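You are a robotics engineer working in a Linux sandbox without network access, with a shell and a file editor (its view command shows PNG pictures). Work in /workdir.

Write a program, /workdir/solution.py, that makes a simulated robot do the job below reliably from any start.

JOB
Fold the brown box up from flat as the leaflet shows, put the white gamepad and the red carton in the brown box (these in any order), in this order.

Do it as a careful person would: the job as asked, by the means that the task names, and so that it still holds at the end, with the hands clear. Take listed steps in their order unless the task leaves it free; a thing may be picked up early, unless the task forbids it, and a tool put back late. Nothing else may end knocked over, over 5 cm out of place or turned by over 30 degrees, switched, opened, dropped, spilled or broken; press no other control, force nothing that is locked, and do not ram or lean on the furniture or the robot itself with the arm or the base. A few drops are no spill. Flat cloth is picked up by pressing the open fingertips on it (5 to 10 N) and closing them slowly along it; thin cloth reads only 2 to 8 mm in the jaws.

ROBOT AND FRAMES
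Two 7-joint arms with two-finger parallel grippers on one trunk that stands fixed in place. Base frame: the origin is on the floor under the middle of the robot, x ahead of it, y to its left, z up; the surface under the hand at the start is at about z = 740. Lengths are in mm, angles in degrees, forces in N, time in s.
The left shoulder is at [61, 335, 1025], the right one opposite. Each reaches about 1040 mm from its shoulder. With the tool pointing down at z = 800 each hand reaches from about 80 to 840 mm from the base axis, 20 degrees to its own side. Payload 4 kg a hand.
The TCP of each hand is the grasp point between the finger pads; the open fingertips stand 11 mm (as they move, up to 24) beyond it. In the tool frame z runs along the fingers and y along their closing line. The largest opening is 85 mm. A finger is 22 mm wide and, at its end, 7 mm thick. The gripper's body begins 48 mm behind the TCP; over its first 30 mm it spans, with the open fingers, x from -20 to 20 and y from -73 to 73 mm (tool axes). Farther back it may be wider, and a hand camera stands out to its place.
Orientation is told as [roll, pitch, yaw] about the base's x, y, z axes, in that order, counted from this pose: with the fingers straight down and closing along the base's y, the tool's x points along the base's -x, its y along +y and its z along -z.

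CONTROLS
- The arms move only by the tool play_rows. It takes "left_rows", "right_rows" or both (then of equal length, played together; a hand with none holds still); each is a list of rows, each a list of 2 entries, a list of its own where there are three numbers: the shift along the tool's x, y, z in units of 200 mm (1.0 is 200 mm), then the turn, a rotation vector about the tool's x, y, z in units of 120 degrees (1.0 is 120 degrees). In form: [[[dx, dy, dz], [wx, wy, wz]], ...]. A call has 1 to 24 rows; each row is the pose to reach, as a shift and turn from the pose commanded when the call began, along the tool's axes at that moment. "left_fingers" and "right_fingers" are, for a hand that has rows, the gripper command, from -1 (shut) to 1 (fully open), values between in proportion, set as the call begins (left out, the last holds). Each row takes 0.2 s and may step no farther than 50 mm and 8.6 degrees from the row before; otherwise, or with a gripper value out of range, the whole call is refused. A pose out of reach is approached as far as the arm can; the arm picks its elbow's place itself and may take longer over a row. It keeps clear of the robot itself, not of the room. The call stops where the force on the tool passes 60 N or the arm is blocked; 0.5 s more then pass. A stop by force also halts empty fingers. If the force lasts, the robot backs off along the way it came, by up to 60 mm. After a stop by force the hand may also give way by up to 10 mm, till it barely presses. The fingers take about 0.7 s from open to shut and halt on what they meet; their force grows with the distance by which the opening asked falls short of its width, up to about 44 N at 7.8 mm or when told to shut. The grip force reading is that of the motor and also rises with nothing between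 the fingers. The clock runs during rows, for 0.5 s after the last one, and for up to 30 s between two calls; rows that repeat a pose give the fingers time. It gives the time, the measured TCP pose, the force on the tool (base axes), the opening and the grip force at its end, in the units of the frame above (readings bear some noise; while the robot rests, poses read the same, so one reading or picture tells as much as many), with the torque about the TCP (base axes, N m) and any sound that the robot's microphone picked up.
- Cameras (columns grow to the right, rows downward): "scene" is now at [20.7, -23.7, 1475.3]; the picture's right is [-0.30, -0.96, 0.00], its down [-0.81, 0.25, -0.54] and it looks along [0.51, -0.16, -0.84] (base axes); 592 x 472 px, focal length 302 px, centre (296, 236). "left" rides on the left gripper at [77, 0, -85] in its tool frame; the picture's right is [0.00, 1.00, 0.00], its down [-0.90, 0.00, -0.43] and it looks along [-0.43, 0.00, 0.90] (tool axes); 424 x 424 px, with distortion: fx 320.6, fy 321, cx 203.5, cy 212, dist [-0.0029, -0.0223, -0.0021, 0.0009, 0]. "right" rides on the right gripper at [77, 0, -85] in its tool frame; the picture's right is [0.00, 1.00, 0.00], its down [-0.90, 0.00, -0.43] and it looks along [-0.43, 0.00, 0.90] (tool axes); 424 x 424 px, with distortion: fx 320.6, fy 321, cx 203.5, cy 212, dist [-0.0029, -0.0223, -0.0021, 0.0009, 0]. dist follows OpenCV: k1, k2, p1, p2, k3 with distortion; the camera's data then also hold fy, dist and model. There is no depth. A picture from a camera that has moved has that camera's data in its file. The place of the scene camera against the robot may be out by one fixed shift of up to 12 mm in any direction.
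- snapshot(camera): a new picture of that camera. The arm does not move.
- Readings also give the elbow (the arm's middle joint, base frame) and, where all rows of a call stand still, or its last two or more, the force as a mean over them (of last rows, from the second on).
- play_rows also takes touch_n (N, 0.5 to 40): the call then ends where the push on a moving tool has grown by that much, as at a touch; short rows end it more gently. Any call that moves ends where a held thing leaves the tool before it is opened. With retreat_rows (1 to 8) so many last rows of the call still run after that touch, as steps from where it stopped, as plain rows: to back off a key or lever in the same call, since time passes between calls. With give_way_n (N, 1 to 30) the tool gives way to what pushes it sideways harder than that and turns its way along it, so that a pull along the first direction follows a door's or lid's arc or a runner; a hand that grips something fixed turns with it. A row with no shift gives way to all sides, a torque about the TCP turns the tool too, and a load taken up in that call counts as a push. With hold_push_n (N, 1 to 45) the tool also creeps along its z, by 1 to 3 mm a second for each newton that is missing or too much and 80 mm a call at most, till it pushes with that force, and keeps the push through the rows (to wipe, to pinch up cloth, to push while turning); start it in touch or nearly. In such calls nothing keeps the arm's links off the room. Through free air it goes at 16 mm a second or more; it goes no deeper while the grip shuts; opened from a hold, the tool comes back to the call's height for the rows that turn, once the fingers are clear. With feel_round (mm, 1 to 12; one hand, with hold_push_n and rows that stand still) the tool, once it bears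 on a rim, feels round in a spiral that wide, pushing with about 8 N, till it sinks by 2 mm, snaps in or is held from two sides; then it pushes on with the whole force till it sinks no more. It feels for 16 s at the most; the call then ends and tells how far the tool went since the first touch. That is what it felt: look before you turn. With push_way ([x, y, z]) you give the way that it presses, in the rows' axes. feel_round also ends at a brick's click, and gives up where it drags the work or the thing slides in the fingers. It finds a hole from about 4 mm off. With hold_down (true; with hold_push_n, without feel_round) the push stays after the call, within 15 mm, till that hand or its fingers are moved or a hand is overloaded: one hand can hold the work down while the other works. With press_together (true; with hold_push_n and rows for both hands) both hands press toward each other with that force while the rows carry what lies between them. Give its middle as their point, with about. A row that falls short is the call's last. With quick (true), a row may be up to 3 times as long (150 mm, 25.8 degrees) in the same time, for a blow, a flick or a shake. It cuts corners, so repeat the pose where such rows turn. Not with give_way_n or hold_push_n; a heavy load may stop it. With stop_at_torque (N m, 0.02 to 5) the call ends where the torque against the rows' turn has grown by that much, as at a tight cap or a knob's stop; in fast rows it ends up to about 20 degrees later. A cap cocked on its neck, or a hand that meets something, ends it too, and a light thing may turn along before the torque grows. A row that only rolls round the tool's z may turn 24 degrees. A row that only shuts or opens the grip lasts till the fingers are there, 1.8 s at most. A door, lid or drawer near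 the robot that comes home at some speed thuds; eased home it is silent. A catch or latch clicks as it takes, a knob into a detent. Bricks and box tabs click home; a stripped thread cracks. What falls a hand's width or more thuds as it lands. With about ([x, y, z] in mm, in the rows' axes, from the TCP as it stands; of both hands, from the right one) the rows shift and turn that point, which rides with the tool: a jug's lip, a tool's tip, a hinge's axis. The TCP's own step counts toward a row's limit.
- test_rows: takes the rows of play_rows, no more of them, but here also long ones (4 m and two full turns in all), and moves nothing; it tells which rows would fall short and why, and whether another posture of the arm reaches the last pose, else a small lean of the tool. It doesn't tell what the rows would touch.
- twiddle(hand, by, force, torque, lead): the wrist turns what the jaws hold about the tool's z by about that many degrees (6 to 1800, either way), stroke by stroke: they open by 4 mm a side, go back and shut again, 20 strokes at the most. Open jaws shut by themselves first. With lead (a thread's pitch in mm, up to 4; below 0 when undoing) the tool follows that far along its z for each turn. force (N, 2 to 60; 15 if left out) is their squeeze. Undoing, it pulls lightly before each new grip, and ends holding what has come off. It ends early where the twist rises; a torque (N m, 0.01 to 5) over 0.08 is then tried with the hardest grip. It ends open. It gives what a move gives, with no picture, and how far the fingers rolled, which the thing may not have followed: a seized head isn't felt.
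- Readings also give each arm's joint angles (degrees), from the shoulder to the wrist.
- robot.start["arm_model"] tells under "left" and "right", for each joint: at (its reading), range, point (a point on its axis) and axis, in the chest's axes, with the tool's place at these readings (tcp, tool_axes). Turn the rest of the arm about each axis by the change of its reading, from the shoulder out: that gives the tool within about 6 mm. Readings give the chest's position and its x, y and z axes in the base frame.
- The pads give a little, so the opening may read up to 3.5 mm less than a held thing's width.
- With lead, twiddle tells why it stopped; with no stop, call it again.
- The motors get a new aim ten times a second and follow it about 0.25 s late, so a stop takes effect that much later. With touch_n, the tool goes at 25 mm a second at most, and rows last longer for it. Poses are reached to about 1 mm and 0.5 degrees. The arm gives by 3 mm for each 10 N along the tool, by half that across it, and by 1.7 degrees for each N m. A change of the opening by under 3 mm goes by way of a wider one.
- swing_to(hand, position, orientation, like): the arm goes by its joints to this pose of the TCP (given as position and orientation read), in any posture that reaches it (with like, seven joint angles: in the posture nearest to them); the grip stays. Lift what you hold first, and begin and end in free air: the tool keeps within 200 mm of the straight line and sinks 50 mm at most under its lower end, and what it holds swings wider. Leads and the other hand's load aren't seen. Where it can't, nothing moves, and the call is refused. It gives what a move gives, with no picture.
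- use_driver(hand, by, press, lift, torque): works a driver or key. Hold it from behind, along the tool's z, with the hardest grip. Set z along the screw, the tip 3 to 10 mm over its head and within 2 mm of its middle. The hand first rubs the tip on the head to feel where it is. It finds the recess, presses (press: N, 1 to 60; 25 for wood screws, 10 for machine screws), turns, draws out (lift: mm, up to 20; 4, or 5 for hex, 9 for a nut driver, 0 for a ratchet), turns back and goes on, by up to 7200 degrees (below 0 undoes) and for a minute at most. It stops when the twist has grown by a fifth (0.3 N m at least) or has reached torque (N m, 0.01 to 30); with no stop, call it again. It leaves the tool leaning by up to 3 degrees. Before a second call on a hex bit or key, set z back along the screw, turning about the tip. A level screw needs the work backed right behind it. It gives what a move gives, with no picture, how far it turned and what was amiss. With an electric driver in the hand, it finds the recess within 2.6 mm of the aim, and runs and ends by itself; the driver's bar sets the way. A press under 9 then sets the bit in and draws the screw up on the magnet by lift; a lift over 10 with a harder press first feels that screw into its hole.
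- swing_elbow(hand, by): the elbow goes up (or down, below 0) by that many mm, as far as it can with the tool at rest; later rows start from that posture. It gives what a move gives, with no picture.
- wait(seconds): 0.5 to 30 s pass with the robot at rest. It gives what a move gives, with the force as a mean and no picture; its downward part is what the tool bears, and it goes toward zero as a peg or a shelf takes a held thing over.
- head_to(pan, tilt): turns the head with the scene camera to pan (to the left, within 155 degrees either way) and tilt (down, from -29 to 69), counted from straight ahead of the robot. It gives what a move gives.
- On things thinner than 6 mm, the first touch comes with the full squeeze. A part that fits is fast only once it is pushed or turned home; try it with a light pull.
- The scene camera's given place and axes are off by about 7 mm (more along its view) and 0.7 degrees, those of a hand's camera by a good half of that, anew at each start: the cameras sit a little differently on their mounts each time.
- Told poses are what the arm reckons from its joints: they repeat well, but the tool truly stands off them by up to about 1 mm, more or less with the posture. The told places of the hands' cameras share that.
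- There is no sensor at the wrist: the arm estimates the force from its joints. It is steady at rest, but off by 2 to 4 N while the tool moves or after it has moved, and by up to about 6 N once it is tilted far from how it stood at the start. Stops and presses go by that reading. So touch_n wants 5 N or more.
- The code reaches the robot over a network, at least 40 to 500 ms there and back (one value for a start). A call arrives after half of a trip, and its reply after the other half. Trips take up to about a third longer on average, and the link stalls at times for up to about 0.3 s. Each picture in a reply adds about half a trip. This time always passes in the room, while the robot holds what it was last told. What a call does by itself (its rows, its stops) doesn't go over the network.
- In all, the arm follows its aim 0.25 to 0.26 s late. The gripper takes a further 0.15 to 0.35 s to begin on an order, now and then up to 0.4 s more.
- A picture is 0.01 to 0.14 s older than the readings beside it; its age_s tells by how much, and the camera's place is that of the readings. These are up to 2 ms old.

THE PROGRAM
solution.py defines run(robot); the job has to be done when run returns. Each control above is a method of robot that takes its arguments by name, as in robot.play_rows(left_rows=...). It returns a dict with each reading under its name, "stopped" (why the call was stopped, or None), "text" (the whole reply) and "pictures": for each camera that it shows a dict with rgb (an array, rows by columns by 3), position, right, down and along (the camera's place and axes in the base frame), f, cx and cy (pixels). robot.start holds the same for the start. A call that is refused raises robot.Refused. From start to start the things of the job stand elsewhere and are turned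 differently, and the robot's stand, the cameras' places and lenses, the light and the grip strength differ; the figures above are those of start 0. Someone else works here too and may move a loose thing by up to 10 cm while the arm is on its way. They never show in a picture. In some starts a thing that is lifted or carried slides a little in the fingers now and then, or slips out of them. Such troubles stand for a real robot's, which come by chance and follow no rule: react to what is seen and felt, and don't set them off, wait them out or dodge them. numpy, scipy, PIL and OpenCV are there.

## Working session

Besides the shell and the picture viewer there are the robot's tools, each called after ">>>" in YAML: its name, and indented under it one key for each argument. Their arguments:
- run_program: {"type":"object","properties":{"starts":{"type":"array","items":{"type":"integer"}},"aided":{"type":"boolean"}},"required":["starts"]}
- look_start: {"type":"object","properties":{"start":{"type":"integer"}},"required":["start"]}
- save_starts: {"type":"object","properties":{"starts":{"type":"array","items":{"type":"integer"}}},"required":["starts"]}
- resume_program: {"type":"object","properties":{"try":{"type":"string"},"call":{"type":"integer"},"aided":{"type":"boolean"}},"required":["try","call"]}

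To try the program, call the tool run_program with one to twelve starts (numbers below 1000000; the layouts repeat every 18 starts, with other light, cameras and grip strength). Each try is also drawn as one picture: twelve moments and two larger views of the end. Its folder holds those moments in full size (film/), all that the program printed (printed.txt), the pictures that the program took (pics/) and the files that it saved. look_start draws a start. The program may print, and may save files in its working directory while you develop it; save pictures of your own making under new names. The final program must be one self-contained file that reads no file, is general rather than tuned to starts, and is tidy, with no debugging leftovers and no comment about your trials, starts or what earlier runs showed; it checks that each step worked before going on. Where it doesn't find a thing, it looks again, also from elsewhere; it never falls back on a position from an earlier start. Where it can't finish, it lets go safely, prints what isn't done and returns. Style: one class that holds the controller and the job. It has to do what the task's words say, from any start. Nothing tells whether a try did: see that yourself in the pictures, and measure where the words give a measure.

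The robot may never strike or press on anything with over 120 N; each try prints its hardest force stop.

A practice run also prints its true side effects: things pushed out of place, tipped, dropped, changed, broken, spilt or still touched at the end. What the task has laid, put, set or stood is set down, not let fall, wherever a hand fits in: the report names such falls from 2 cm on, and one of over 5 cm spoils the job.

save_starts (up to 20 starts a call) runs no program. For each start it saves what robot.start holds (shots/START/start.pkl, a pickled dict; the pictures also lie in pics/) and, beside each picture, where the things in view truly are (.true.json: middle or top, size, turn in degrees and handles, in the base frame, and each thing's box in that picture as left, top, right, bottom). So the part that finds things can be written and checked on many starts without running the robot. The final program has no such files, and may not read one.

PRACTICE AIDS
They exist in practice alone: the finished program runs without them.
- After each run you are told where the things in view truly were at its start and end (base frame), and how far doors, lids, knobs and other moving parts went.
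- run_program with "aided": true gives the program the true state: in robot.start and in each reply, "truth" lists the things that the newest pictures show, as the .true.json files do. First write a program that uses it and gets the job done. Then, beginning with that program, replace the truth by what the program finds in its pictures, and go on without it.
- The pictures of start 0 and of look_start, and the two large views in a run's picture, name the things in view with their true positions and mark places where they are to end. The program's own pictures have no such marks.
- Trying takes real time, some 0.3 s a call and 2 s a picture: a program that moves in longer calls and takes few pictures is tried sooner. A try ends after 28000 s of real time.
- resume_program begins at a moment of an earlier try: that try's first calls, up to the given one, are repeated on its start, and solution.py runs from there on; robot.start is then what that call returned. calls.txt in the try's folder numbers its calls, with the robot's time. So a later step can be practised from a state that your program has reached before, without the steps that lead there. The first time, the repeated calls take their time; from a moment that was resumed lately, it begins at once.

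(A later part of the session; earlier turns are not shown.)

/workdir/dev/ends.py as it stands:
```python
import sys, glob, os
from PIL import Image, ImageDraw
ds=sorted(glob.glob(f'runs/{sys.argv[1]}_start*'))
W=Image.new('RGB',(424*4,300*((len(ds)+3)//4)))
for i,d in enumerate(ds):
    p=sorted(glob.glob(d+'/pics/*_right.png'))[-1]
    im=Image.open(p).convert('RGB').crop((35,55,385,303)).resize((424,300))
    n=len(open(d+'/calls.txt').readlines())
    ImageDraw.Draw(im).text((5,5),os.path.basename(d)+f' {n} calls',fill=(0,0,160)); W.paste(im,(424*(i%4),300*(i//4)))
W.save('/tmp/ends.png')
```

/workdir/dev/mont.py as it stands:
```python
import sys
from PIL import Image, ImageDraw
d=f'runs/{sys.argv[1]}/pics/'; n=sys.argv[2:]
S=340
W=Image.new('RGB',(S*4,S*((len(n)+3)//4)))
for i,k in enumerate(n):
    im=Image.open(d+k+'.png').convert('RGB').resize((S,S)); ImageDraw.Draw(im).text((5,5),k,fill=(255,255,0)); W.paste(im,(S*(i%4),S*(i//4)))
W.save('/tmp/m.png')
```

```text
truly, parts that move: brown box right outer wall turns from 90 (shut) to 0 (open) degrees: 0 at the start, 0 to 90.4 on the way, 89.5 at the end; brown box left inner wall turns from 90 (shut) to 0 (open) degrees: 0 at the start, -0.1 to 111 on the way, 86.2 at the end; brown box right wall top turns from 90 (shut) to 0 (open) degrees: 0 at the start, 0 to 99 on the way, 90.5 at the end; brown box right front ear turns from 90 (shut) to 0 (open) degrees: 0 at the start, -29.6 to 157.1 on the way, 89.6 at the end; brown box left front ear turns from 90 (shut) to 0 (open) degrees: 0 at the start, -29.6 to 158.6 on the way, 89.6 at the end; brown box left wall top turns from 90 (shut) to 0 (open) degrees: 0 at the start, 0 to 98.9 on the way, 93.1 at the end; brown box right inner wall turns from 90 (shut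) to 0 (open) degrees: 0 at the start, 0 to 110.9 on the way, 88.8 at the end; brown box right back ear turns from 90 (shut) to 0 (open) degrees: 0 at the start, -37.4 to 161.3 on the way, 89.6 at the end
Done: the box is folded up and both things lie in it.

start 69340: the program ran to its end; ended at 600 s after 250 calls; force stops 0; side effects: none; picture: runs/048_start69340/film.png
truly, at the start (base frame, mm): brown box middle [626.0, 17.0, 741.0], turned 81.0 degrees; white gamepad middle [726.0, -367.0, 752.0], turned 55.0 degrees; brown box inside top [622.0, 17.0, 743.0], turned 81.0 degrees; red carton middle [562.0, -404.0, 755.0], turned -145.0 degrees; brown box back wall middle [529.0, 32.0, 741.0], turned to 0.0 degrees (shut 90.0, open 0.0); brown box right back ear middle [551.0, 165.0, 741.0], turned to 0.0 degrees (shut 90.0, open 0.0); brown box right outer wall middle [647.0, 155.0, 741.0], turned to 0.0 degrees (shut 90.0, open 0.0); brown box right wall top middle [652.0, 189.0, 741.0], turned to 0.0 degrees (shut 90.0, open 0.0); brown box left back ear middle [509.0, -102.0, 741.0], turned to 0.0 degrees (shut 90.0, open 0.0); brown box right inner wall middle [657.0, 223.0, 741.0], turned to 0.0 degrees (shut 90.0, open 0.0); brown box front wall middle [723.0, 2.0, 741.0], turned to 0.0 degrees (shut 90.0, open 0.0); red tube cap middle [605.0, 291.0, 750.0], turned 90.0 degrees; brown box right front ear middle [742.0, 135.0, 741.0], turned to 0.0 degrees (shut 90.0, open 0.0); brown box left outer wall middle [604.0, -122.0, 741.0], turned to 0.0 degrees (shut 90.0, open 0.0); brown box left inner wall middle [594.0, -190.0, 741.0], turned to 0.0 degrees (shut 90.0, open 0.0); brown box left wall top middle [599.0, -156.0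, 741.0], turned to 0.0 degrees (shut 90.0, open 0.0)
truly, at the end (base frame, mm): brown box middle [627.0, 15.0, 741.0], turned 81.0 degrees; white gamepad middle [631.0, 36.0, 755.0], turned 82.0 degrees; brown box inside top [623.0, 16.0, 743.0], turned 81.0 degrees; red carton middle [617.0, -55.0, 758.0], turned 172.0 degrees; swab tube middle [605.0, 354.0, 780.0], turned -90.0 degrees; red tube cap middle [605.0, 291.0, 750.0], turned 90.0 degrees; blue spray cap middle [605.0, 417.0, 753.0], turned 90.0 degrees; dusting brush middle [605.0, 480.0, 777.0], turned -90.0 degrees; brown box right wall top middle [642.0, 119.0, 805.0], turned to 88.6 degrees (shut 90.0, open 0.0); brown box left wall top middle [611.0, -89.0, 805.0], turned to 87.8 degrees (shut 90.0, open 0.0); brown box left back ear middle [573.0, -83.0, 773.0], turned to 89.6 degrees (shut 90.0, open 0.0); brown box right outer wall middle [643.0, 123.0, 773.0], turned to 89.5 degrees (shut 90.0, open 0.0); brown box left outer wall middle [610.0, -92.0, 773.0], turned to 89.5 degrees (shut 90.0, open 0.0); brown box right inner wall middle [642.0, 116.0, 774.0], turned to 90.8 degrees (shut 90.0, open 0.0); pocket spray middle [605.0, 543.0, 783.0], turned -90.0 degrees; brown box back wall middle [559.0, 25.0, 773.0], turned to 86.6 degrees (shut 90.0, open 0.0)
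truly, parts that move: brown box back wall turns from 90 (shut) to 0 (open) degrees: 0 at the start, 0 to 147.1 on the way, 86.6 at the end; brown box right back ear turns from 90 (shut) to 0 (open) degrees: 0 at the start, -27.9 to 161.4 on the way, 89.6 at the end; brown box right outer wall turns from 90 (shut) to 0 (open) degrees: 0 at the start, 0 to 90.5 on the way, 89.5 at the end; brown box right wall top turns from 90 (shut) to 0 (open) degrees: 0 at the start, -0.2 to 99.6 on the way, 88.6 at the end; brown box left back ear turns from 90 (shut) to 0 (open) degrees: 0 at the start, -27.9 to 159.7 on the way, 89.6 at the end; brown box right inner wall turns from 90 (shut) to 0 (open) degrees: 0 at the start, 0 to 114.5 on the way, 90.8 at the end; brown box front wall turns from 90 (shut) to 0 (open) degrees: 0 at the start, 0 to 145.1 on the way, 86.2 at the end; brown box right front ear turns from 90 (shut) to 0 (open) degrees: 0 at the start, -23.9 to 157.7 on the way, 89.5 at the end
Done: the box is folded up and both things lie in it.

start 70451: the program ran to its end; ended at 566 s after 239 calls; force stops 0; side effects: none; picture: runs/048_start70451/film.png
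truly, at the start (base frame, mm): brown box middle [460.0, -36.0, 741.0], turned 101.0 degrees; white gamepad middle [474.0, -370.0, 752.0], turned -162.0 degrees; brown box inside top [456.0, -36.0, 743.0], turned 101.0 degrees; red carton middle [639.0, -196.0, 755.0], turned -37.0 degrees; brown box left inner wall middle [501.0, -241.0, 741.0], turned to 0.0 degrees (shut 90.0, open 0.0); brown box left wall top middle [494.0, -207.0, 741.0], turned to 0.0 degrees (shut 90.0, open 0.0); brown box right outer wall middle [433.0, 102.0, 741.0], turned to 0.0 degrees (shut 90.0, open 0.0); brown box right wall top middle [426.0, 136.0, 741.0], turned to 0.0 degrees (shut 90.0, open 0.0); brown box right front ear middle [529.0, 116.0, 741.0], turned to 0.0 degrees (shut 90.0, open 0.0); brown box right inner wall middle [419.0, 170.0, 741.0], turned to 0.0 degrees (shut 90.0, open 0.0); brown box left outer wall middle [488.0, -173.0, 741.0], turned to 0.0 degrees (shut 90.0, open 0.0); brown box right back ear middle [339.0, 78.0, 741.0], turned to 0.0 degrees (shut 90.0, open 0.0); brown box left front ear middle [581.0, -149.0, 741.0], turned to 0.0 degrees (shut 90.0, open 0.0); brown box front wall middle [556.0, -16.0, 741.0], turned to 0.0 degrees (shut 90.0, open 0.0); brown box left back ear middle [392.0, -187.0, 741.0], turned to 0.0 degrees (shut 90.0, open 0.0); brown box back wall middle [364.0, -55.0, 741.0], turned to 0.0 degrees (shut 90.0, open 0.0)
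truly, at the end (base frame, mm): brown box middle [462.0, -36.0, 741.0], turned 102.0 degrees; white gamepad middle [459.0, -16.0, 755.0], turned -78.0 degrees; brown box inside top [459.0, -37.0, 743.0], turned 102.0 degrees; red carton middle [477.0, -106.0, 758.0], turned 12.0 degrees; swab tube middle [405.0, 354.0, 780.0], turned -90.0 degrees; red tube cap middle [405.0, 291.0, 750.0], turned 90.0 degrees; brown box left wall top middle [484.0, -139.0, 804.0], turned to 93.9 degrees (shut 90.0, open 0.0); blue spray cap middle [405.0, 417.0, 753.0], turned 90.0 degrees; brown box left back ear middle [448.0, -146.0, 772.0], turned to 89.6 degrees (shut 90.0, open 0.0); dusting brush middle [405.0, 480.0, 777.0], turned -90.0 degrees; brown box left outer wall middle [484.0, -142.0, 773.0], turned to 89.6 degrees (shut 90.0, open 0.0); brown box left inner wall middle [483.0, -135.0, 773.0], turned to 85.4 degrees (shut 90.0, open 0.0); black tray middle [570.0, 425.0, 754.0], turned -90.0 degrees; brown box right wall top middle [441.0, 67.0, 804.0], turned to 93.1 degrees (shut 90.0, open 0.0); pocket spray middle [405.0, 543.0, 783.0], turned -90.0 degrees; brown box right outer wall middle [441.0, 70.0, 773.0], turned to 89.6 degrees (shut 90.0, open 0.0)
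truly, parts that move: brown box left inner wall turns from 90 (shut) to 0 (open) degrees: 0 at the start, 0 to 112.2 on the way, 85.4 at the end; brown box left wall top turns from 90 (shut) to 0 (open) degrees: 0 at the start, 0 to 99.1 on the way, 93.9 at the end; brown box right outer wall turns from 90 (shut) to 0 (open) degrees: 0 at the start, 0 to 90.4 on the way, 89.6 at the end; brown box right wall top turns from 90 (shut) to 0 (open) degrees: 0 at the start, 0 to 99.3 on the way, 93.1 at the end; brown box right front ear turns from 90 (shut) to 0 (open) degrees: 0 at the start, -27.4 to 158.5 on the way, 89.6 at the end; brown box right inner wall turns from 90 (shut) to 0 (open) degrees: 0 at the start, 0 to 112.4 on the way, 86.2 at the end; brown box left outer wall turns from 90 (shut) to 0 (open) degrees: 0 at the start, 0 to 90.4 on the way, 89.6 at the end; brown box right back ear turns from 90 (shut) to 0 (open) degrees: 0 at the start, -42.1 to 160.5 on the way, 89.6 at the end
Done: the box is folded up and both things lie in it.

start 81566: the program ran to its end; ended at 640 s after 250 calls; force stops 0; side effects: none; picture: runs/048_start81566/film.png
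truly, at the start (base frame, mm): brown box middle [415.0, 9.0, 741.0], turned -83.0 degrees; white gamepad middle [442.0, -353.0, 752.0], turned -59.0 degrees; brown box inside top [418.0, 9.0, 743.0], turned -83.0 degrees; red carton middle [546.0, -376.0, 755.0], turned -76.0 degrees; brown box right inner wall middle [440.0, -199.0, 741.0], turned to 0.0 degrees (shut 90.0, open 0.0); brown box back wall middle [512.0, 20.0, 741.0], turned to 0.0 degrees (shut 90.0, open 0.0); card box leaflet middle [745.0, -103.0, 873.0], turned -101.0 degrees; brown box right wall top middle [436.0, -165.0, 741.0], turned to 0.0 degrees (shut 90.0, open 0.0); brown box left back ear middle [494.0, 154.0, 741.0], turned to 0.0 degrees (shut 90.0, open 0.0); brown box right back ear middle [527.0, -114.0, 741.0], turned to 0.0 degrees (shut 90.0, open 0.0); brown box right outer wall middle [431.0, -130.0, 741.0], turned to 0.0 degrees (shut 90.0, open 0.0); brown box left outer wall middle [398.0, 148.0, 741.0], turned to 0.0 degrees (shut 90.0, open 0.0); brown box left wall top middle [393.0, 182.0, 741.0], turned to 0.0 degrees (shut 90.0, open 0.0); brown box front wall middle [317.0, -3.0, 741.0], turned to 0.0 degrees (shut 90.0, open 0.0); brown box left inner wall middle [389.0, 216.0, 741.0], turned to 0.0 degrees (shut 90.0, open 0.0); brown box right front ear middle [335.0, -137.0, 741.0], turned to 0.0 degrees (shut 90.0, open 0.0)
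truly, at the end (base frame, mm): brown box middle [416.0, 8.0, 741.0], turned -83.0 degrees; white gamepad middle [413.0, 29.0, 755.0], turned -83.0 degrees; brown box inside top [420.0, 9.0, 743.0], turned -83.0 degrees; red carton middle [422.0, -62.0, 758.0], turned 6.0 degrees; swab tube middle [305.0, 354.0, 780.0], turned -90.0 degrees; black tray middle [470.0, 425.0, 754.0], turned -90.0 degrees; brown box left wall top middle [405.0, 113.0, 804.0], turned to 93.5 degrees (shut 90.0, open 0.0); brown box right wall top middle [428.0, -96.0, 804.0], turned to 94.0 degrees (shut 90.0, open 0.0); red tube cap middle [305.0, 291.0, 750.0], turned 90.0 degrees; brown box left outer wall middle [404.0, 116.0, 773.0], turned to 89.6 degrees (shut 90.0, open 0.0); blue spray cap middle [305.0, 417.0, 753.0], turned 90.0 degrees; brown box left inner wall middle [405.0, 109.0, 773.0], turned to 85.8 degrees (shut 90.0, open 0.0); brown box right outer wall middle [429.0, -100.0, 773.0], turned to 89.6 degrees (shut 90.0, open 0.0); dusting brush middle [305.0, 480.0, 777.0], turned -90.0 degrees; brown box right inner wall middle [428.0, -93.0, 773.0], turned to 85.4 degrees (shut 90.0, open 0.0); care kit leaflet middle [719.0, 415.0, 873.0], turned -90.0 degrees
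truly, parts that move: brown box right inner wall turns from 90 (shut) to 0 (open) degrees: 0 at the start, 0 to 109.7 on the way, 85.4 at the end; brown box back wall turns from 90 (shut) to 0 (open) degrees: 0 at the start, 0 to 146.9 on the way, 86.9 at the end; brown box right wall top turns from 90 (shut) to 0 (open) degrees: 0 at the start, 0 to 99.6 on the way, 94 at the end; brown box left back ear turns from 90 (shut) to 0 (open) degrees: 0 at the start, -27.9 to 160.3 on the way, 89.6 at the end; brown box right back ear turns from 90 (shut) to 0 (open) degrees: 0 at the start, -27.9 to 158.6 on the way, 89.6 at the end; brown box right outer wall turns from 90 (shut) to 0 (open) degrees: 0 at the start, 0 to 90.5 on the way, 89.6 at the end; brown box left outer wall turns from 90 (shut) to 0 (open) degrees: 0 at the start, 0 to 90.4 on the way, 89.6 at the end; brown box left wall top turns from 90 (shut) to 0 (open) degrees: 0 at the start, 0 to 98.9 on the way, 93.5 at the end
Done: the box is folded up and both things lie in it.

start 92677: the program ran to its end; ended at 584 s after 238 calls; force stops 0; side effects: none; picture: runs/048_start92677/film.png
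truly, at the start (base frame, mm): brown box middle [355.0, -5.0, 741.0], turned -54.0 degrees; white gamepad middle [533.0, -343.0, 752.0], turned -149.0 degrees; brown box inside top [358.0, -2.0, 743.0], turned -54.0 degrees; red carton middle [288.0, -321.0, 755.0], turned -147.0 degrees; brown box right inner wall middle [477.0, -174.0, 741.0], turned to 0.0 degrees (shut 90.0, open 0.0); brown box right wall top middle [457.0, -146.0, 741.0], turned to 0.0 degrees (shut 90.0, open 0.0); brown box back wall middle [434.0, 53.0, 741.0], turned to 0.0 degrees (shut 90.0, open 0.0); brown box right front ear middle [355.0, -171.0, 741.0], turned to 0.0 degrees (shut 90.0, open 0.0); brown box right outer wall middle [437.0, -118.0, 741.0], turned to 0.0 degrees (shut 90.0, open 0.0); brown box front wall middle [275.0, -62.0, 741.0], turned to 0.0 degrees (shut 90.0, open 0.0); brown box left outer wall middle [273.0, 109.0, 741.0], turned to 0.0 degrees (shut 90.0, open 0.0); brown box left back ear middle [354.0, 161.0, 741.0], turned to 0.0 degrees (shut 90.0, open 0.0); brown box right back ear middle [512.0, -57.0, 741.0], turned to 0.0 degrees (shut 90.0, open 0.0); brown box left wall top middle [252.0, 137.0, 741.0], turned to 0.0 degrees (shut 90.0, open 0.0); card box leaflet middle [755.0, -128.0, 873.0], turned -88.0 degrees; brown box left front ear middle [197.0, 48.0, 741.0], turned to 0.0 degrees (shut 90.0, open 0.0)
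truly, at the end (base frame, mm): brown box middle [354.0, -4.0, 741.0], turned -53.0 degrees; white gamepad middle [340.0, 15.0, 755.0], turned 127.0 degrees; brown box inside top [358.0, -2.0, 743.0], turned -53.0 degrees; red carton middle [397.0, -61.0, 758.0], turned -143.0 degrees; swab tube middle [305.0, 354.0, 780.0], turned -90.0 degrees; black tray middle [470.0, 425.0, 754.0], turned -90.0 degrees; red tube cap middle [305.0, 291.0, 750.0], turned 90.0 degrees; brown box right wall top middle [417.0, -88.0, 804.0], turned to 93.7 degrees (shut 90.0, open 0.0); blue spray cap middle [305.0, 417.0, 753.0], turned 90.0 degrees; dusting brush middle [305.0, 480.0, 777.0], turned -90.0 degrees; brown box right outer wall middle [419.0, -91.0, 773.0], turned to 89.6 degrees (shut 90.0, open 0.0); brown box right inner wall middle [415.0, -85.0, 773.0], turned to 85.6 degrees (shut 90.0, open 0.0); brown box left wall top middle [291.0, 80.0, 804.0], turned to 94.0 degrees (shut 90.0, open 0.0); care kit leaflet middle [719.0, 415.0, 873.0], turned -90.0 degrees; brown box left outer wall middle [289.0, 82.0, 773.0], turned to 89.6 degrees (shut 90.0, open 0.0); brown box back wall middle [408.0, 36.0, 773.0], turned to 88.5 degrees (shut 90.0, open 0.0)
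truly, parts that move: brown box right inner wall turns from 90 (shut) to 0 (open) degrees: 0 at the start, 0 to 109.9 on the way, 85.6 at the end; brown box right wall top turns from 90 (shut) to 0 (open) degrees: 0 at the start, 0 to 99.8 on the way, 93.7 at the end; brown box back wall turns from 90 (shut) to 0 (open) degrees: 0 at the start, 0 to 148.8 on the way, 88.5 at the end; brown box right front ear turns from 90 (shut) to 0 (open) degrees: 0 at the start, -43.5 to 160.3 on the way, 89.6 at the end; brown box right outer wall turns from 90 (shut) to 0 (open) degrees: 0 at the start, 0 to 90.4 on the way, 89.6 at the end; brown box front wall turns from 90 (shut) to 0 (open) degrees: 0 at the start, 0 to 150.7 on the way, 89.8 at the end; brown box left outer wall turns from 90 (shut) to 0 (open) degrees: 0 at the start, 0 to 90.4 on the way, 89.6 at the end; brown box left back ear turns from 90 (shut) to 0 (open) degrees: 0 at the start, -35.7 to 160.4 on the way, 89.6 at the end
Done: the box is folded up and both things lie in it.

start 103788: the program ran to its end; ended at 620 s after 236 calls; force stops 0; side effects: none; picture: runs/048_start103788/film.png
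truly, at the start (base frame, mm): brown box middle [477.0, -23.0, 741.0], turned 73.0 degrees; white gamepad middle [464.0, -344.0, 752.0], turned 137.0 degrees; brown box inside top [473.0, -22.0, 743.0], turned 73.0 degrees; red carton middle [598.0, -240.0, 755.0], turned -177.0 degrees; brown box left inner wall middle [417.0, -223.0, 741.0], turned to 0.0 degrees (shut 90.0, open 0.0); brown box right outer wall middle [517.0, 111.0, 741.0], turned to 0.0 degrees (shut 90.0, open 0.0); brown box right front ear middle [608.0, 79.0, 741.0], turned to 0.0 degrees (shut 90.0, open 0.0); brown box left front ear middle [531.0, -180.0, 741.0], turned to 0.0 degrees (shut 90.0, open 0.0); brown box front wall middle [571.0, -51.0, 741.0], turned to 0.0 degrees (shut 90.0, open 0.0); brown box right wall top middle [527.0, 145.0, 741.0], turned to 0.0 degrees (shut 90.0, open 0.0); brown box left wall top middle [427.0, -190.0, 741.0], turned to 0.0 degrees (shut 90.0, open 0.0); brown box right inner wall middle [537.0, 178.0, 741.0], turned to 0.0 degrees (shut 90.0, open 0.0); brown box right back ear middle [423.0, 134.0, 741.0], turned to 0.0 degrees (shut 90.0, open 0.0); brown box left outer wall middle [437.0, -157.0, 741.0], turned to 0.0 degrees (shut 90.0, open 0.0); brown box back wall middle [383.0, 5.0, 741.0], turned to 0.0 degrees (shut 90.0, open 0.0); brown box left back ear middle [346.0, -124.0, 741.0], turned to 0.0 degrees (shut 90.0, open 0.0)
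truly, at the end (base frame, mm): brown box middle [479.0, -23.0, 741.0], turned 73.0 degrees; white gamepad middle [483.0, -3.0, 755.0], turned 73.0 degrees; brown box inside top [475.0, -22.0, 743.0], turned 73.0 degrees; red carton middle [455.0, -90.0, 758.0], turned 163.0 degrees; swab tube middle [405.0, 354.0, 780.0], turned -90.0 degrees; red tube cap middle [405.0, 291.0, 750.0], turned 90.0 degrees; brown box left wall top middle [448.0, -123.0, 804.0], turned to 92.6 degrees (shut 90.0, open 0.0); blue spray cap middle [405.0, 417.0, 753.0], turned 90.0 degrees; dusting brush middle [405.0, 480.0, 777.0], turned -90.0 degrees; brown box left front ear middle [484.0, -134.0, 773.0], turned to 89.6 degrees (shut 90.0, open 0.0); brown box left outer wall middle [447.0, -126.0, 773.0], turned to 89.6 degrees (shut 90.0, open 0.0); black tray middle [570.0, 425.0, 754.0], turned -90.0 degrees; brown box left inner wall middle [449.0, -120.0, 773.0], turned to 86.7 degrees (shut 90.0, open 0.0); brown box right wall top middle [510.0, 78.0, 804.0], turned to 93.3 degrees (shut 90.0, open 0.0); pocket spray middle [405.0, 543.0, 783.0], turned -90.0 degrees; brown box right outer wall middle [511.0, 81.0, 773.0], turned to 89.6 degrees (shut 90.0, open 0.0)
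truly, parts that move: brown box left inner wall turns from 90 (shut) to 0 (open) degrees: 0 at the start, -0.1 to 111.9 on the way, 86.7 at the end; brown box right outer wall turns from 90 (shut) to 0 (open) degrees: 0 at the start, 0 to 90.4 on the way, 89.6 at the end; brown box right front ear turns from 90 (shut) to 0 (open) degrees: 0 at the start, -27.9 to 159.2 on the way, 89.6 at the end; brown box left front ear turns from 90 (shut) to 0 (open) degrees: 0 at the start, -27.9 to 158.7 on the way, 89.6 at the end; brown box front wall turns from 90 (shut) to 0 (open) degrees: 0 at the start, 0 to 147 on the way, 87.4 at the end; brown box right wall top turns from 90 (shut) to 0 (open) degrees: 0 at the start, 0 to 99.4 on the way, 93.3 at the end; brown box left wall top turns from 90 (shut) to 0 (open) degrees: 0 at the start, 0 to 98.4 on the way, 92.6 at the end; brown box right inner wall turns from 90 (shut) to 0 (open) degrees: 0 at the start, 0 to 109.4 on the way, 86.1 at the end
Done: the box is folded up and both things lie in it.

start 214899: the program ran to its end; ended at 603 s after 243 calls; force stops 0; side effects: none; picture: runs/048_start214899/film.png
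truly, at the start (base frame, mm): brown box middle [576.0, -55.0, 741.0], turned -129.0 degrees; white gamepad middle [633.0, -408.0, 752.0], turned -125.0 degrees; brown box inside top [579.0, -58.0, 743.0], turned -129.0 degrees; red carton middle [703.0, -245.0, 755.0], turned 85.0 degrees; brown box right back ear middle [566.0, -221.0, 741.0], turned to 0.0 degrees (shut 90.0, open 0.0); brown box right inner wall middle [444.0, -218.0, 741.0], turned to 0.0 degrees (shut 90.0, open 0.0); brown box right wall top middle [466.0, -191.0, 741.0], turned to 0.0 degrees (shut 90.0, open 0.0); brown box right outer wall middle [488.0, -164.0, 741.0], turned to 0.0 degrees (shut 90.0, open 0.0); brown box front wall middle [500.0, 7.0, 741.0], turned to 0.0 degrees (shut 90.0, open 0.0); red tube cap middle [455.0, 241.0, 750.0], turned 90.0 degrees; brown box left front ear middle [586.0, 110.0, 741.0], turned to 0.0 degrees (shut 90.0, open 0.0); swab tube middle [455.0, 304.0, 780.0], turned -90.0 degrees; brown box right front ear middle [416.0, -99.0, 741.0], turned to 0.0 degrees (shut 90.0, open 0.0); brown box back wall middle [652.0, -117.0, 741.0], turned to 0.0 degrees (shut 90.0, open 0.0); brown box left outer wall middle [664.0, 53.0, 741.0], turned to 0.0 degrees (shut 90.0, open 0.0); brown box left wall top middle [686.0, 80.0, 741.0], turned to 0.0 degrees (shut 90.0, open 0.0)
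truly, at the end (base frame, mm): brown box middle [575.0, -55.0, 741.0], turned -129.0 degrees; white gamepad middle [586.0, -38.0, 755.0], turned -129.0 degrees; brown box inside top [578.0, -58.0, 743.0], turned -129.0 degrees; red carton middle [527.0, -110.0, 758.0], turned 140.0 degrees; swab tube middle [455.0, 304.0, 780.0], turned -90.0 degrees; blue spray cap middle [455.0, 367.0, 753.0], turned 90.0 degrees; dusting brush middle [455.0, 430.0, 777.0], turned -90.0 degrees; red tube cap middle [455.0, 241.0, 750.0], turned 90.0 degrees; brown box right wall top middle [508.0, -137.0, 804.0], turned to 93.6 degrees (shut 90.0, open 0.0); brown box right back ear middle [538.0, -161.0, 773.0], turned to 89.6 degrees (shut 90.0, open 0.0); pocket spray middle [455.0, 493.0, 783.0], turned -90.0 degrees; brown box right outer wall middle [506.0, -139.0, 773.0], turned to 89.6 degrees (shut 90.0, open 0.0); brown box right inner wall middle [511.0, -134.0, 773.0], turned to 85.8 degrees (shut 90.0, open 0.0); brown box right front ear middle [480.0, -113.0, 772.0], turned to 89.6 degrees (shut 90.0, open 0.0); black tray middle [620.0, 375.0, 754.0], turned -90.0 degrees; brown box back wall middle [628.0, -99.0, 773.0], turned to 87.1 degrees (shut 90.0, open 0.0)
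truly, parts that move: brown box right back ear turns from 90 (shut) to 0 (open) degrees: 0 at the start, -27.9 to 158.3 on the way, 89.6 at the end; brown box right inner wall turns from 90 (shut) to 0 (open) degrees: 0 at the start, 0 to 109.3 on the way, 85.8 at the end; brown box right wall top turns from 90 (shut) to 0 (open) degrees: 0 at the start, 0 to 98.7 on the way, 93.6 at the end; brown box right outer wall turns from 90 (shut) to 0 (open) degrees: 0 at the start, 0 to 90.4 on the way, 89.6 at the end; brown box front wall turns from 90 (shut) to 0 (open) degrees: 0 at the start, 0 to 151.1 on the way, 90 at the end; brown box left front ear turns from 90 (shut) to 0 (open) degrees: 0 at the start, -45.1 to 161.8 on the way, 89.6 at the end; brown box right front ear turns from 90 (shut) to 0 (open) degrees: 0 at the start, -45.1 to 162.4 on the way, 89.6 at the end; brown box back wall turns from 90 (shut) to 0 (open) degrees: 0 at the start, 0 to 146.9 on the way, 87.1 at the end
Done: the box is folded up and both things lie in it.

start 325901: the program ran to its end; ended at 558 s after 239 calls; force stops 0; side effects: none; picture: runs/048_start325901/film.png
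truly, at the start (base frame, mm): brown box middle [614.0, -88.0, 741.0], turned -100.0 degrees; white gamepad middle [493.0, -480.0, 752.0], turned 165.0 degrees; brown box inside top [618.0, -89.0, 743.0], turned -100.0 degrees; red carton middle [623.0, -443.0, 755.0], turned -127.0 degrees; brown box right inner wall middle [576.0, -294.0, 741.0], turned to 0.0 degrees (shut 90.0, open 0.0); brown box front wall middle [518.0, -70.0, 741.0], turned to 0.0 degrees (shut 90.0, open 0.0); brown box right wall top middle [582.0, -260.0, 741.0], turned to 0.0 degrees (shut 90.0, open 0.0); brown box left front ear middle [543.0, 62.0, 741.0], turned to 0.0 degrees (shut 90.0, open 0.0); brown box right front ear middle [495.0, -203.0, 741.0], turned to 0.0 degrees (shut 90.0, open 0.0); red tube cap middle [455.0, 191.0, 750.0], turned 90.0 degrees; brown box right outer wall middle [589.0, -226.0, 741.0], turned to 0.0 degrees (shut 90.0, open 0.0); swab tube middle [455.0, 254.0, 780.0], turned -90.0 degrees; brown box right back ear middle [685.0, -238.0, 741.0], turned to 0.0 degrees (shut 90.0, open 0.0); brown box left outer wall middle [640.0, 50.0, 741.0], turned to 0.0 degrees (shut 90.0, open 0.0); brown box left wall top middle [646.0, 84.0, 741.0], turned to 0.0 degrees (shut 90.0, open 0.0); brown box left inner wall middle [652.0, 118.0, 741.0], turned to 0.0 degrees (shut 90.0, open 0.0)
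truly, at the end (base frame, mm): brown box middle [615.0, -88.0, 741.0], turned -100.0 degrees; white gamepad middle [617.0, -67.0, 755.0], turned 80.0 degrees; brown box inside top [619.0, -88.0, 743.0], turned -100.0 degrees; red carton middle [600.0, -159.0, 758.0], turned 170.0 degrees; swab tube middle [455.0, 254.0, 780.0], turned -90.0 degrees; dusting brush middle [455.0, 380.0, 777.0], turned -90.0 degrees; blue spray cap middle [455.0, 317.0, 753.0], turned 90.0 degrees; pocket spray middle [455.0, 443.0, 783.0], turned -90.0 degrees; brown box right wall top middle [597.0, -191.0, 804.0], turned to 90.9 degrees (shut 90.0, open 0.0); red tube cap middle [455.0, 191.0, 750.0], turned 90.0 degrees; brown box right outer wall middle [596.0, -195.0, 773.0], turned to 89.5 degrees (shut 90.0, open 0.0); brown box right inner wall middle [597.0, -188.0, 773.0], turned to 88.4 degrees (shut 90.0, open 0.0); black tray middle [620.0, 325.0, 754.0], turned -90.0 degrees; brown box front wall middle [548.0, -76.0, 773.0], turned to 88.0 degrees (shut 90.0, open 0.0); brown box back wall middle [682.0, -99.0, 773.0], turned to 86.6 degrees (shut 90.0, open 0.0); brown box left wall top middle [633.0, 16.0, 805.0], turned to 87.3 degrees (shut 90.0, open 0.0)
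truly, parts that move: brown box right inner wall turns from 90 (shut) to 0 (open) degrees: 0 at the start, -0.1 to 110.8 on the way, 88.4 at the end; brown box front wall turns from 90 (shut) to 0 (open) degrees: 0 at the start, 0 to 147.7 on the way, 88 at the end; brown box right wall top turns from 90 (shut) to 0 (open) degrees: 0 at the start, 0 to 98.4 on the way, 90.9 at the end; brown box left front ear turns from 90 (shut) to 0 (open) degrees: 0 at the start, -30.9 to 159.8 on the way, 89.6 at the end; brown box right front ear turns from 90 (shut) to 0 (open) degrees: 0 at the start, -30.9 to 162.2 on the way, 89.6 at the end; brown box right outer wall turns from 90 (shut) to 0 (open) degrees: 0 at the start, 0 to 90.4 on the way, 89.5 at the end; brown box right back ear turns from 90 (shut) to 0 (open) degrees: 0 at the start, -25.4 to 157.2 on the way, 89.6 at the end; brown box left outer wall turns from 90 (shut) to 0 (open) degrees: 0 at the start, 0 to 90.4 on the way, 89.5 at the end
Done: the box is folded up and both things lie in it.

start 436012: the program ran to its end; ended at 592 s after 241 calls; force stops 0; side effects: none; picture: runs/048_start436012/film.png
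truly, at the start (base frame, mm): brown box middle [459.0, -66.0, 741.0], turned -108.0 degrees; white gamepad middle [443.0, -351.0, 752.0], turned -21.0 degrees; brown box inside top [463.0, -67.0, 743.0], turned -108.0 degrees; red carton middle [596.0, -336.0, 755.0], turned 15.0 degrees; brown box left outer wall middle [503.0, 67.0, 741.0], turned to 0.0 degrees (shut 90.0, open 0.0); brown box left wall top middle [514.0, 100.0, 741.0], turned to 0.0 degrees (shut 90.0, open 0.0); brown box left back ear middle [594.0, 32.0, 741.0], turned to 0.0 degrees (shut 90.0, open 0.0); brown box left inner wall middle [525.0, 133.0, 741.0], turned to 0.0 degrees (shut 90.0, open 0.0); brown box right inner wall middle [394.0, -264.0, 741.0], turned to 0.0 degrees (shut 90.0, open 0.0); brown box left front ear middle [410.0, 93.0, 741.0], turned to 0.0 degrees (shut 90.0, open 0.0); brown box right wall top middle [405.0, -232.0, 741.0], turned to 0.0 degrees (shut 90.0, open 0.0); brown box right back ear middle [509.0, -224.0, 741.0], turned to 0.0 degrees (shut 90.0, open 0.0); brown box back wall middle [553.0, -97.0, 741.0], turned to 0.0 degrees (shut 90.0, open 0.0); brown box right outer wall middle [416.0, -199.0, 741.0], turned to 0.0 degrees (shut 90.0, open 0.0); card box leaflet middle [797.0, -87.0, 873.0], turned -104.0 degrees; brown box front wall middle [366.0, -35.0, 741.0], turned to 0.0 degrees (shut 90.0, open 0.0)
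truly, at the end (base frame, mm): brown box middle [462.0, -67.0, 741.0], turned -109.0 degrees; white gamepad middle [469.0, -45.0, 755.0], turned -109.0 degrees; brown box inside top [466.0, -68.0, 743.0], turned -109.0 degrees; red carton middle [439.0, -132.0, 758.0], turned -19.0 degrees; brown box right wall top middle [428.0, -166.0, 804.0], turned to 93.1 degrees (shut 90.0, open 0.0); swab tube middle [355.0, 354.0, 780.0], turned -90.0 degrees; brown box right back ear middle [464.0, -179.0, 773.0], turned to 89.6 degrees (shut 90.0, open 0.0); red tube cap middle [355.0, 291.0, 750.0], turned 90.0 degrees; brown box right outer wall middle [427.0, -169.0, 773.0], turned to 89.6 degrees (shut 90.0, open 0.0); brown box right inner wall middle [429.0, -163.0, 773.0], turned to 86.2 degrees (shut 90.0, open 0.0); black tray middle [520.0, 425.0, 754.0], turned -90.0 degrees; brown box right front ear middle [393.0, -154.0, 772.0], turned to 89.6 degrees (shut 90.0, open 0.0); blue spray cap middle [355.0, 417.0, 753.0], turned 90.0 degrees; dusting brush middle [355.0, 480.0, 777.0], turned -90.0 degrees; brown box back wall middle [527.0, -89.0, 773.0], turned to 87.2 degrees (shut 90.0, open 0.0); pocket spray middle [355.0, 543.0, 783.0], turned -90.0 degrees
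truly, parts that move: brown box left outer wall turns from 90 (shut) to 0 (open) degrees: 0 at the start, 0 to 90.4 on the way, 89.6 at the end; brown box left wall top turns from 90 (shut) to 0 (open) degrees: 0 at the start, 0 to 99.8 on the way, 91.9 at the end; brown box left back ear turns from 90 (shut) to 0 (open) degrees: 0 at the start, -27.9 to 158.2 on the way, 89.6 at the end; brown box left inner wall turns from 90 (shut) to 0 (open) degrees: 0 at the start, 0 to 111.8 on the way, 87.4 at the end; brown box right inner wall turns from 90 (shut) to 0 (open) degrees: 0 at the start, -0.1 to 110.6 on the way, 86.2 at the end; brown box left front ear turns from 90 (shut) to 0 (open) degrees: 0 at the start, -43 to 162 on the way, 89.6 at the end; brown box right wall top turns from 90 (shut) to 0 (open) degrees: 0 at the start, 0 to 99.8 on the way, 93.1 at the end; brown box right back ear turns from 90 (shut) to 0 (open) degrees: 0 at the start, -27.9 to 160.2 on the way, 89.6 at the end
Done: the box is folded up and both things lie in it.

start 547123: the program ran to its end; ended at 780 s after 299 calls; force stops 2, the hardest at 60 N; side effects: none; picture: runs/048_start547123/film.png
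truly, at the start (base frame, mm): brown box middle [355.0, -5.0, 741.0], turned -54.0 degrees; white gamepad middle [533.0, -343.0, 752.0], turned -149.0 degrees; brown box inside top [358.0, -2.0, 743.0], turned -54.0 degrees; red carton middle [288.0, -321.0, 755.0], turned -147.0 degrees; brown box back wall middle [434.0, 53.0, 741.0], turned to 0.0 degrees (shut 90.0, open 0.0); brown box right back ear middle [512.0, -57.0, 741.0], turned to 0.0 degrees (shut 90.0, open 0.0); brown box right inner wall middle [477.0, -174.0, 741.0], turned to 0.0 degrees (shut 90.0, open 0.0); brown box right wall top middle [457.0, -146.0, 741.0], turned to 0.0 degrees (shut 90.0, open 0.0); brown box left back ear middle [354.0, 161.0, 741.0], turned to 0.0 degrees (shut 90.0, open 0.0); brown box right front ear middle [355.0, -171.0, 741.0], turned to 0.0 degrees (shut 90.0, open 0.0); brown box right outer wall middle [437.0, -118.0, 741.0], turned to 0.0 degrees (shut 90.0, open 0.0); card box leaflet middle [755.0, -128.0, 873.0], turned -88.0 degrees; brown box left outer wall middle [273.0, 109.0, 741.0], turned to 0.0 degrees (shut 90.0, open 0.0); brown box left wall top middle [252.0, 137.0, 741.0], turned to 0.0 degrees (shut 90.0, open 0.0); brown box front wall middle [275.0, -62.0, 741.0], turned to 0.0 degrees (shut 90.0, open 0.0); black tray middle [470.0, 425.0, 754.0], turned -90.0 degrees
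truly, at the end (base frame, mm): brown box middle [356.0, -6.0, 741.0], turned -52.0 degrees; white gamepad middle [344.0, 9.0, 755.0], turned 129.0 degrees; brown box inside top [360.0, -4.0, 743.0], turned -52.0 degrees; red carton middle [403.0, -64.0, 758.0], turned -141.0 degrees; swab tube middle [305.0, 354.0, 780.0], turned -90.0 degrees; black tray middle [470.0, 425.0, 754.0], turned -90.0 degrees; red tube cap middle [305.0, 291.0, 750.0], turned 90.0 degrees; brown box right wall top middle [422.0, -89.0, 804.0], turned to 93.0 degrees (shut 90.0, open 0.0); blue spray cap middle [305.0, 417.0, 753.0], turned 90.0 degrees; brown box right front ear middle [392.0, -112.0, 773.0], turned to 89.6 degrees (shut 90.0, open 0.0); dusting brush middle [305.0, 480.0, 777.0], turned -90.0 degrees; brown box right outer wall middle [424.0, -91.0, 773.0], turned to 89.6 degrees (shut 90.0, open 0.0); brown box right inner wall middle [419.0, -86.0, 773.0], turned to 86.3 degrees (shut 90.0, open 0.0); care kit leaflet middle [719.0, 415.0, 873.0], turned -90.0 degrees; brown box left wall top middle [291.0, 76.0, 804.0], turned to 93.2 degrees (shut 90.0, open 0.0); pocket spray middle [305.0, 543.0, 783.0], turned -90.0 degrees
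truly, parts that move: brown box back wall turns from 90 (shut) to 0 (open) degrees: 0 at the start, 0 to 150.8 on the way, 89.9 at the end; brown box right back ear turns from 90 (shut) to 0 (open) degrees: 0 at the start, -43.7 to 158.4 on the way, 89.6 at the end; brown box right inner wall turns from 90 (shut) to 0 (open) degrees: 0 at the start, 0 to 111.2 on the way, 86.3 at the end; brown box right wall top turns from 90 (shut) to 0 (open) degrees: 0 at the start, 0 to 99 on the way, 93 at the end; brown box left back ear turns from 90 (shut) to 0 (open) degrees: 0 at the start, -43.7 to 157.7 on the way, 89.6 at the end; brown box right front ear turns from 90 (shut) to 0 (open) degrees: 0 at the start, -32.3 to 161 on the way, 89.6 at the end; brown box right outer wall turns from 90 (shut) to 0 (open) degrees: 0 at the start, 0 to 90.4 on the way, 89.6 at the end; brown box left outer wall turns from 90 (shut) to 0 (open) degrees: 0 at the start, 0 to 90.4 on the way, 89.6 at the end
Done: the box is folded up and both things lie in it.
```

```bash
cd /workdir && python3 dev/ends.py 048; for s in 31508 47133 69340 81566 547123; do echo "== $s"; ls runs/048_start$s/pics | grep png | sed 's/.png//; s/_left/L/; s/_right/R/; s/_scene/S/' | tr '\n' ' '; echo; done; for s in 547123 31508; do echo; awk '{d=$2-p; p=$2; if ($4=="snapshot") printf "[%s]| ", $1; else printf "%s%.1f ", ($4=="play_rows"?"":substr($4,1,1)), d}' runs/048_start$s/calls.txt; echo; done
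```

```text
== 31508
000L 000R 000S 006S 010L 012L 017R 019R 027L 045L 051L 068L 076L 088L 097L 109R 120R 129R 138R 146R 151R 161R 167R 188R 199L 207L 217L 227L 233L 253L 261R 263S 266R 269R 278R 280S 283R 286R 295R 
== 47133
000L 000R 000S 006S 010L 012L 016R 019R 026R 043R 059R 065R 082R 090R 101R 111R 122L 133L 142L 150L 158L 163L 174L 179L 203L 213R 223R 229R 250R 257R 259S 262R 265R 274R 276S 279R 282R 287R 289R 291S 294R 297R 305R 
== 69340
000L 000R 000S 006S 010L 012L 017R 019R 027R 044R 050R 067R 075R 087R 096R 108L 119L 128L 136L 144L 149L 160L 165L 175L 181L 201L 212R 222R 227R 247R 255R 257S 260R 263R 272R 274S 277R 280R 288R 
== 81566
000L 000R 000S 006S 010L 012L 016R 018R 026L 044L 050L 066L 074L 086L 095L 107R 118R 127R 136R 143R 149R 160R 165R 187R 198L 207L 213L 233L 241R 243S 246R 253R 255R 257S 260R 263R 272R 274S 277R 280R 289R 
== 547123
000L 000R 000S 006S 010L 012L 016R 019R 026L 044L 050L 066L 074L 086L 095L 107R 118R 127R 135R 143R 148R 158R 164R 185R 196L 204L 214L 222L 233L 243L 249L 269L 276R 278S 281R 284R 289R 291R 293S 296R 301R 303R 305S 308R 311R 319R 321S 324R 329R 338R 

s8.6 s7.8 h1.4 [4]| 1.2 s8.2 [7]| s3.4 [9]| 1.1 s3.7 [12]| s4.9 [14]| 2.9 s2.4 1.7 1.9 1.2 [20]| 2.3 s2.2 1.9 2.5 5.2 1.5 4.5 w10.7 2.7 1.6 s2.1 [32]| 2.0 1.9 1.9 1.1 [37]| 2.2 s12.8 1.9 2.5 5.2 1.3 4.1 w10.8 2.5 2.0 s12.6 [49]| 1.8 1.3 s6.1 1.7 2.0 1.1 [56]| 2.2 s12.7 1.7 3.7 w3.7 2.1 1.4 s12.0 [65]| 2.2 s2.1 1.8 3.8 w3.8 2.0 2.6 [73]| 1.9 1.7 s4.8 1.9 s4.1 1.7 1.9 1.2 2.5 [83]| 2.1 s8.9 1.7 3.7 w3.7 2.1 1.4 s8.8 [92]| 2.0 s1.5 1.7 3.8 w3.7 2.1 2.5 [100]| 1.9 s9.3 1.7 2.5 1.4 s9.2 [107]| 2.2 s1.6 1.7 2.6 1.4 s1.6 [114]| 1.9 1.9 1.9 1.2 [119]| 2.0 s1.7 2.0 2.5 4.3 5.0 1.6 s1.8 [128]| 2.0 1.9 2.0 1.0 [133]| 2.0 s2.1 1.7 3.6 2.7 1.6 1.5 1.7 1.5 1.4 2.8 1.8 1.6 1.3 1.4 1.5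 4.2 2.3 [152]| 2.0 1.7 s3.2 2.1 s5.3 1.7 2.0 1.1 2.5 [162]| 2.2 s12.6 1.9 2.4 1.7 s12.6 [169]| 1.8 1.2 1.6 s5.4 0.9 s5.5 1.7 1.9 1.1 [179]| 2.2 s12.6 2.0 2.4 1.6 s12.6 [186]| 1.8 1.2 1.5 s5.4 0.9 s5.3 1.7 2.0 1.1 [196]| 2.1 s12.6 2.0 2.3 4.3 5.0 2.0 s13.2 [205]| 1.7 1.9 1.9 1.2 [210]| 2.1 s2.8 1.8 3.5 2.7 1.5 1.5 1.7 1.6 1.4 2.8 2.1 1.6 1.4 1.1 1.6 4.0 2.5 [229]| 2.0 1.6 s5.1 s7.4 1.9 s2.5 [236]| h1.8 [238]| 2.1 s3.6 [241]| 2.7 3.5 [244]| 1.8 3.4 1.7 s2.1 [249]| 2.6 [251]| h1.5 [253]| 2.1 s2.5 [256]| 2.5 3.6 1.6 s3.0 [261]| 2.5 [263]| h1.6 [265]| 2.2 s2.1 [268]| 2.7 3.6 [271]| 1.8 4.3 4.8 1.6 1.7 1.7 s4.3 [279]| h1.8 [281]| 1.2 s3.2 [284]| 1.2 s9.7 1.5 3.5 [289]| 1.8 4.3 4.6 1.4 1.7 1.1 s6.7 [297]| 2.4 s3.0 

s8.3 s8.3 h1.8 [4]| 1.7 s6.0 [7]| s3.6 [9]| 1.5 s5.5 [12]| s3.9 [14]| 3.0 s4.1 2.0 2.3 1.4 [20]| 2.3 s2.6 2.2 2.8 5.3 1.9 4.8 w11.0 2.8 1.8 s2.5 [32]| 2.4 2.2 2.3 1.4 [37]| 2.4 s12.1 2.2 3.0 5.4 1.7 4.4 w11.0 2.8 2.4 s12.1 [49]| 2.2 1.6 s6.4 2.0 2.2 1.4 [56]| 2.4 s12.6 2.8 4.0 w4.0 2.4 1.9 s12.2 [65]| 2.6 s2.5 2.0 4.0 w4.1 2.5 2.9 [73]| 2.4 1.9 s3.8 2.2 s3.4 2.0 2.2 1.4 2.9 [83]| 2.6 s11.9 2.0 4.8 w4.0 3.2 1.7 s11.3 [92]| 2.6 s2.2 2.1 4.0 w4.1 2.4 2.8 [100]| 2.5 s11.6 2.0 2.8 1.8 s11.5 [107]| 2.4 s2.2 2.0 3.3 1.7 s2.3 [114]| 2.3 2.3 2.2 1.4 [119]| 2.6 s3.0 2.2 2.8 4.7 5.2 1.6 s2.4 [128]| 2.5 2.2 2.3 1.4 [133]| 2.4 s3.4 2.1 3.8 2.9 2.4 2.6 2.0 1.8 1.7 3.4 2.1 1.9 1.7 1.5 1.8 4.4 2.7 [152]| 2.5 1.8 s3.5 3.0 s4.3 2.0 2.2 1.4 2.8 [162]| 2.6 s12.9 2.2 2.9 1.8 s12.6 [169]| 2.3 1.5 2.5 s4.4 1.4 s5.0 2.0 2.3 1.4 [179]| 2.6 s12.8 2.2 2.8 4.6 5.2 1.5 s12.6 [188]| 2.4 2.2 2.2 1.4 [193]| 2.6 s3.7 2.0 3.9 3.0 1.8 1.8 2.0 1.8 1.6 3.3 1.6 1.9 2.0 1.4 1.8 4.5 2.7 [212]| 2.4 2.0 s4.0 s4.8 2.3 s2.0 [219]| h2.2 [221]| 2.6 s10.1 [224]| 3.1 3.8 [227]| 2.2 5.6 5.0 1.7 2.0 1.4 s6.9 [235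]| h2.2 [237]| 1.7 s5.1 [240]| 2.6 3.8 [243]| 2.1 5.0 4.9 1.8 2.0 1.6 s6.7 [251]| 2.8 s3.8 
```

View /tmp/ends.png

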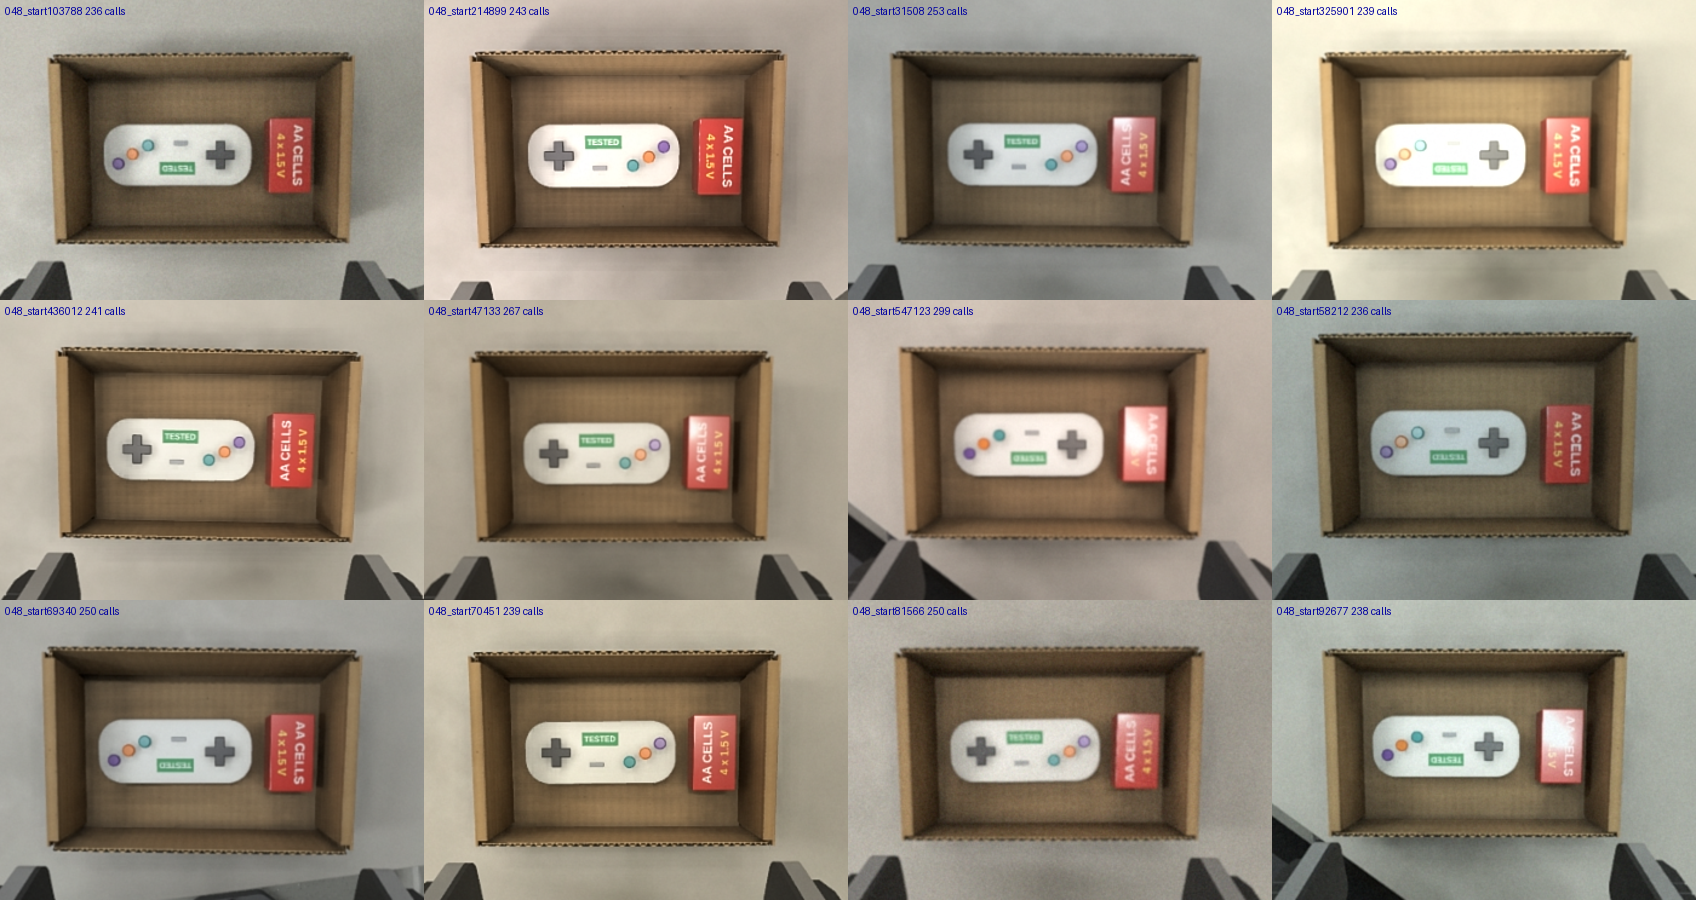

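```bash
cd /workdir && python3 dev/mont.py 048_start547123 281_right 284_right 296_right 308_right ../../048_start81566/pics/246_right ../../048_start81566/pics/243_scene ../../048_start81566/pics/257_scene ../../048_start81566/pics/260_right ../../048_start47133/pics/279_right ../../048_start47133/pics/282_right ../../048_start47133/pics/294_right 196_left; awk 'NR>218{d=$2-p; if ($4=="snapshot") printf "[%s]| ", $1; else printf "%s%.1f ", ($4=="play_rows"?"":substr($4,1,1)), d} {p=$2}' runs/048_start47133/calls.txt; echo;  awk 'NR>203{d=$2-p; if ($4=="snapshot") printf "[%s]| ", $1; else printf "%s%.1f ", ($4=="play_rows"?"":substr($4,1,1)), d} {p=$2}' runs/048_start81566/calls.txt
cmp solution.py dev/v045/solution.py && cat > solution.py <<'E'
def run(robot):
    print(robot.start["text"][:900])
E
```

```text
h1.5 [220]| 2.0 s2.1 [223]| 2.4 3.4 [226]| 1.5 4.4 4.6 1.1 1.6 1.7 s5.1 [234]| h1.4 [236]| 1.0 s4.3 [239]| 1.9 4.2 [242]| 1.6 3.8 1.3 s5.2 [247]| 2.6 [249]| h1.3 [251]| 0.9 s4.7 [254]| 1.9 3.3 [257]| 1.3 2.7 4.6 1.2 1.7 1.0 s5.4 [265]| 2.1 s2.3 
h1.7 [205]| 2.2 s10.0 [208]| 2.4 3.5 1.1 1.6 s10.1 [214]| 2.4 [216]| h1.3 [218]| 2.0 s8.5 [221]| 2.8 3.4 [224]| 1.7 4.4 4.7 1.3 1.6 1.2 s6.7 [232]| h1.6 [234]| 1.1 s5.1 [237]| 2.0 3.4 [240]| 1.6 4.6 4.7 1.3 1.6 1.0 s6.4 [248]| 2.1 s3.8 
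```

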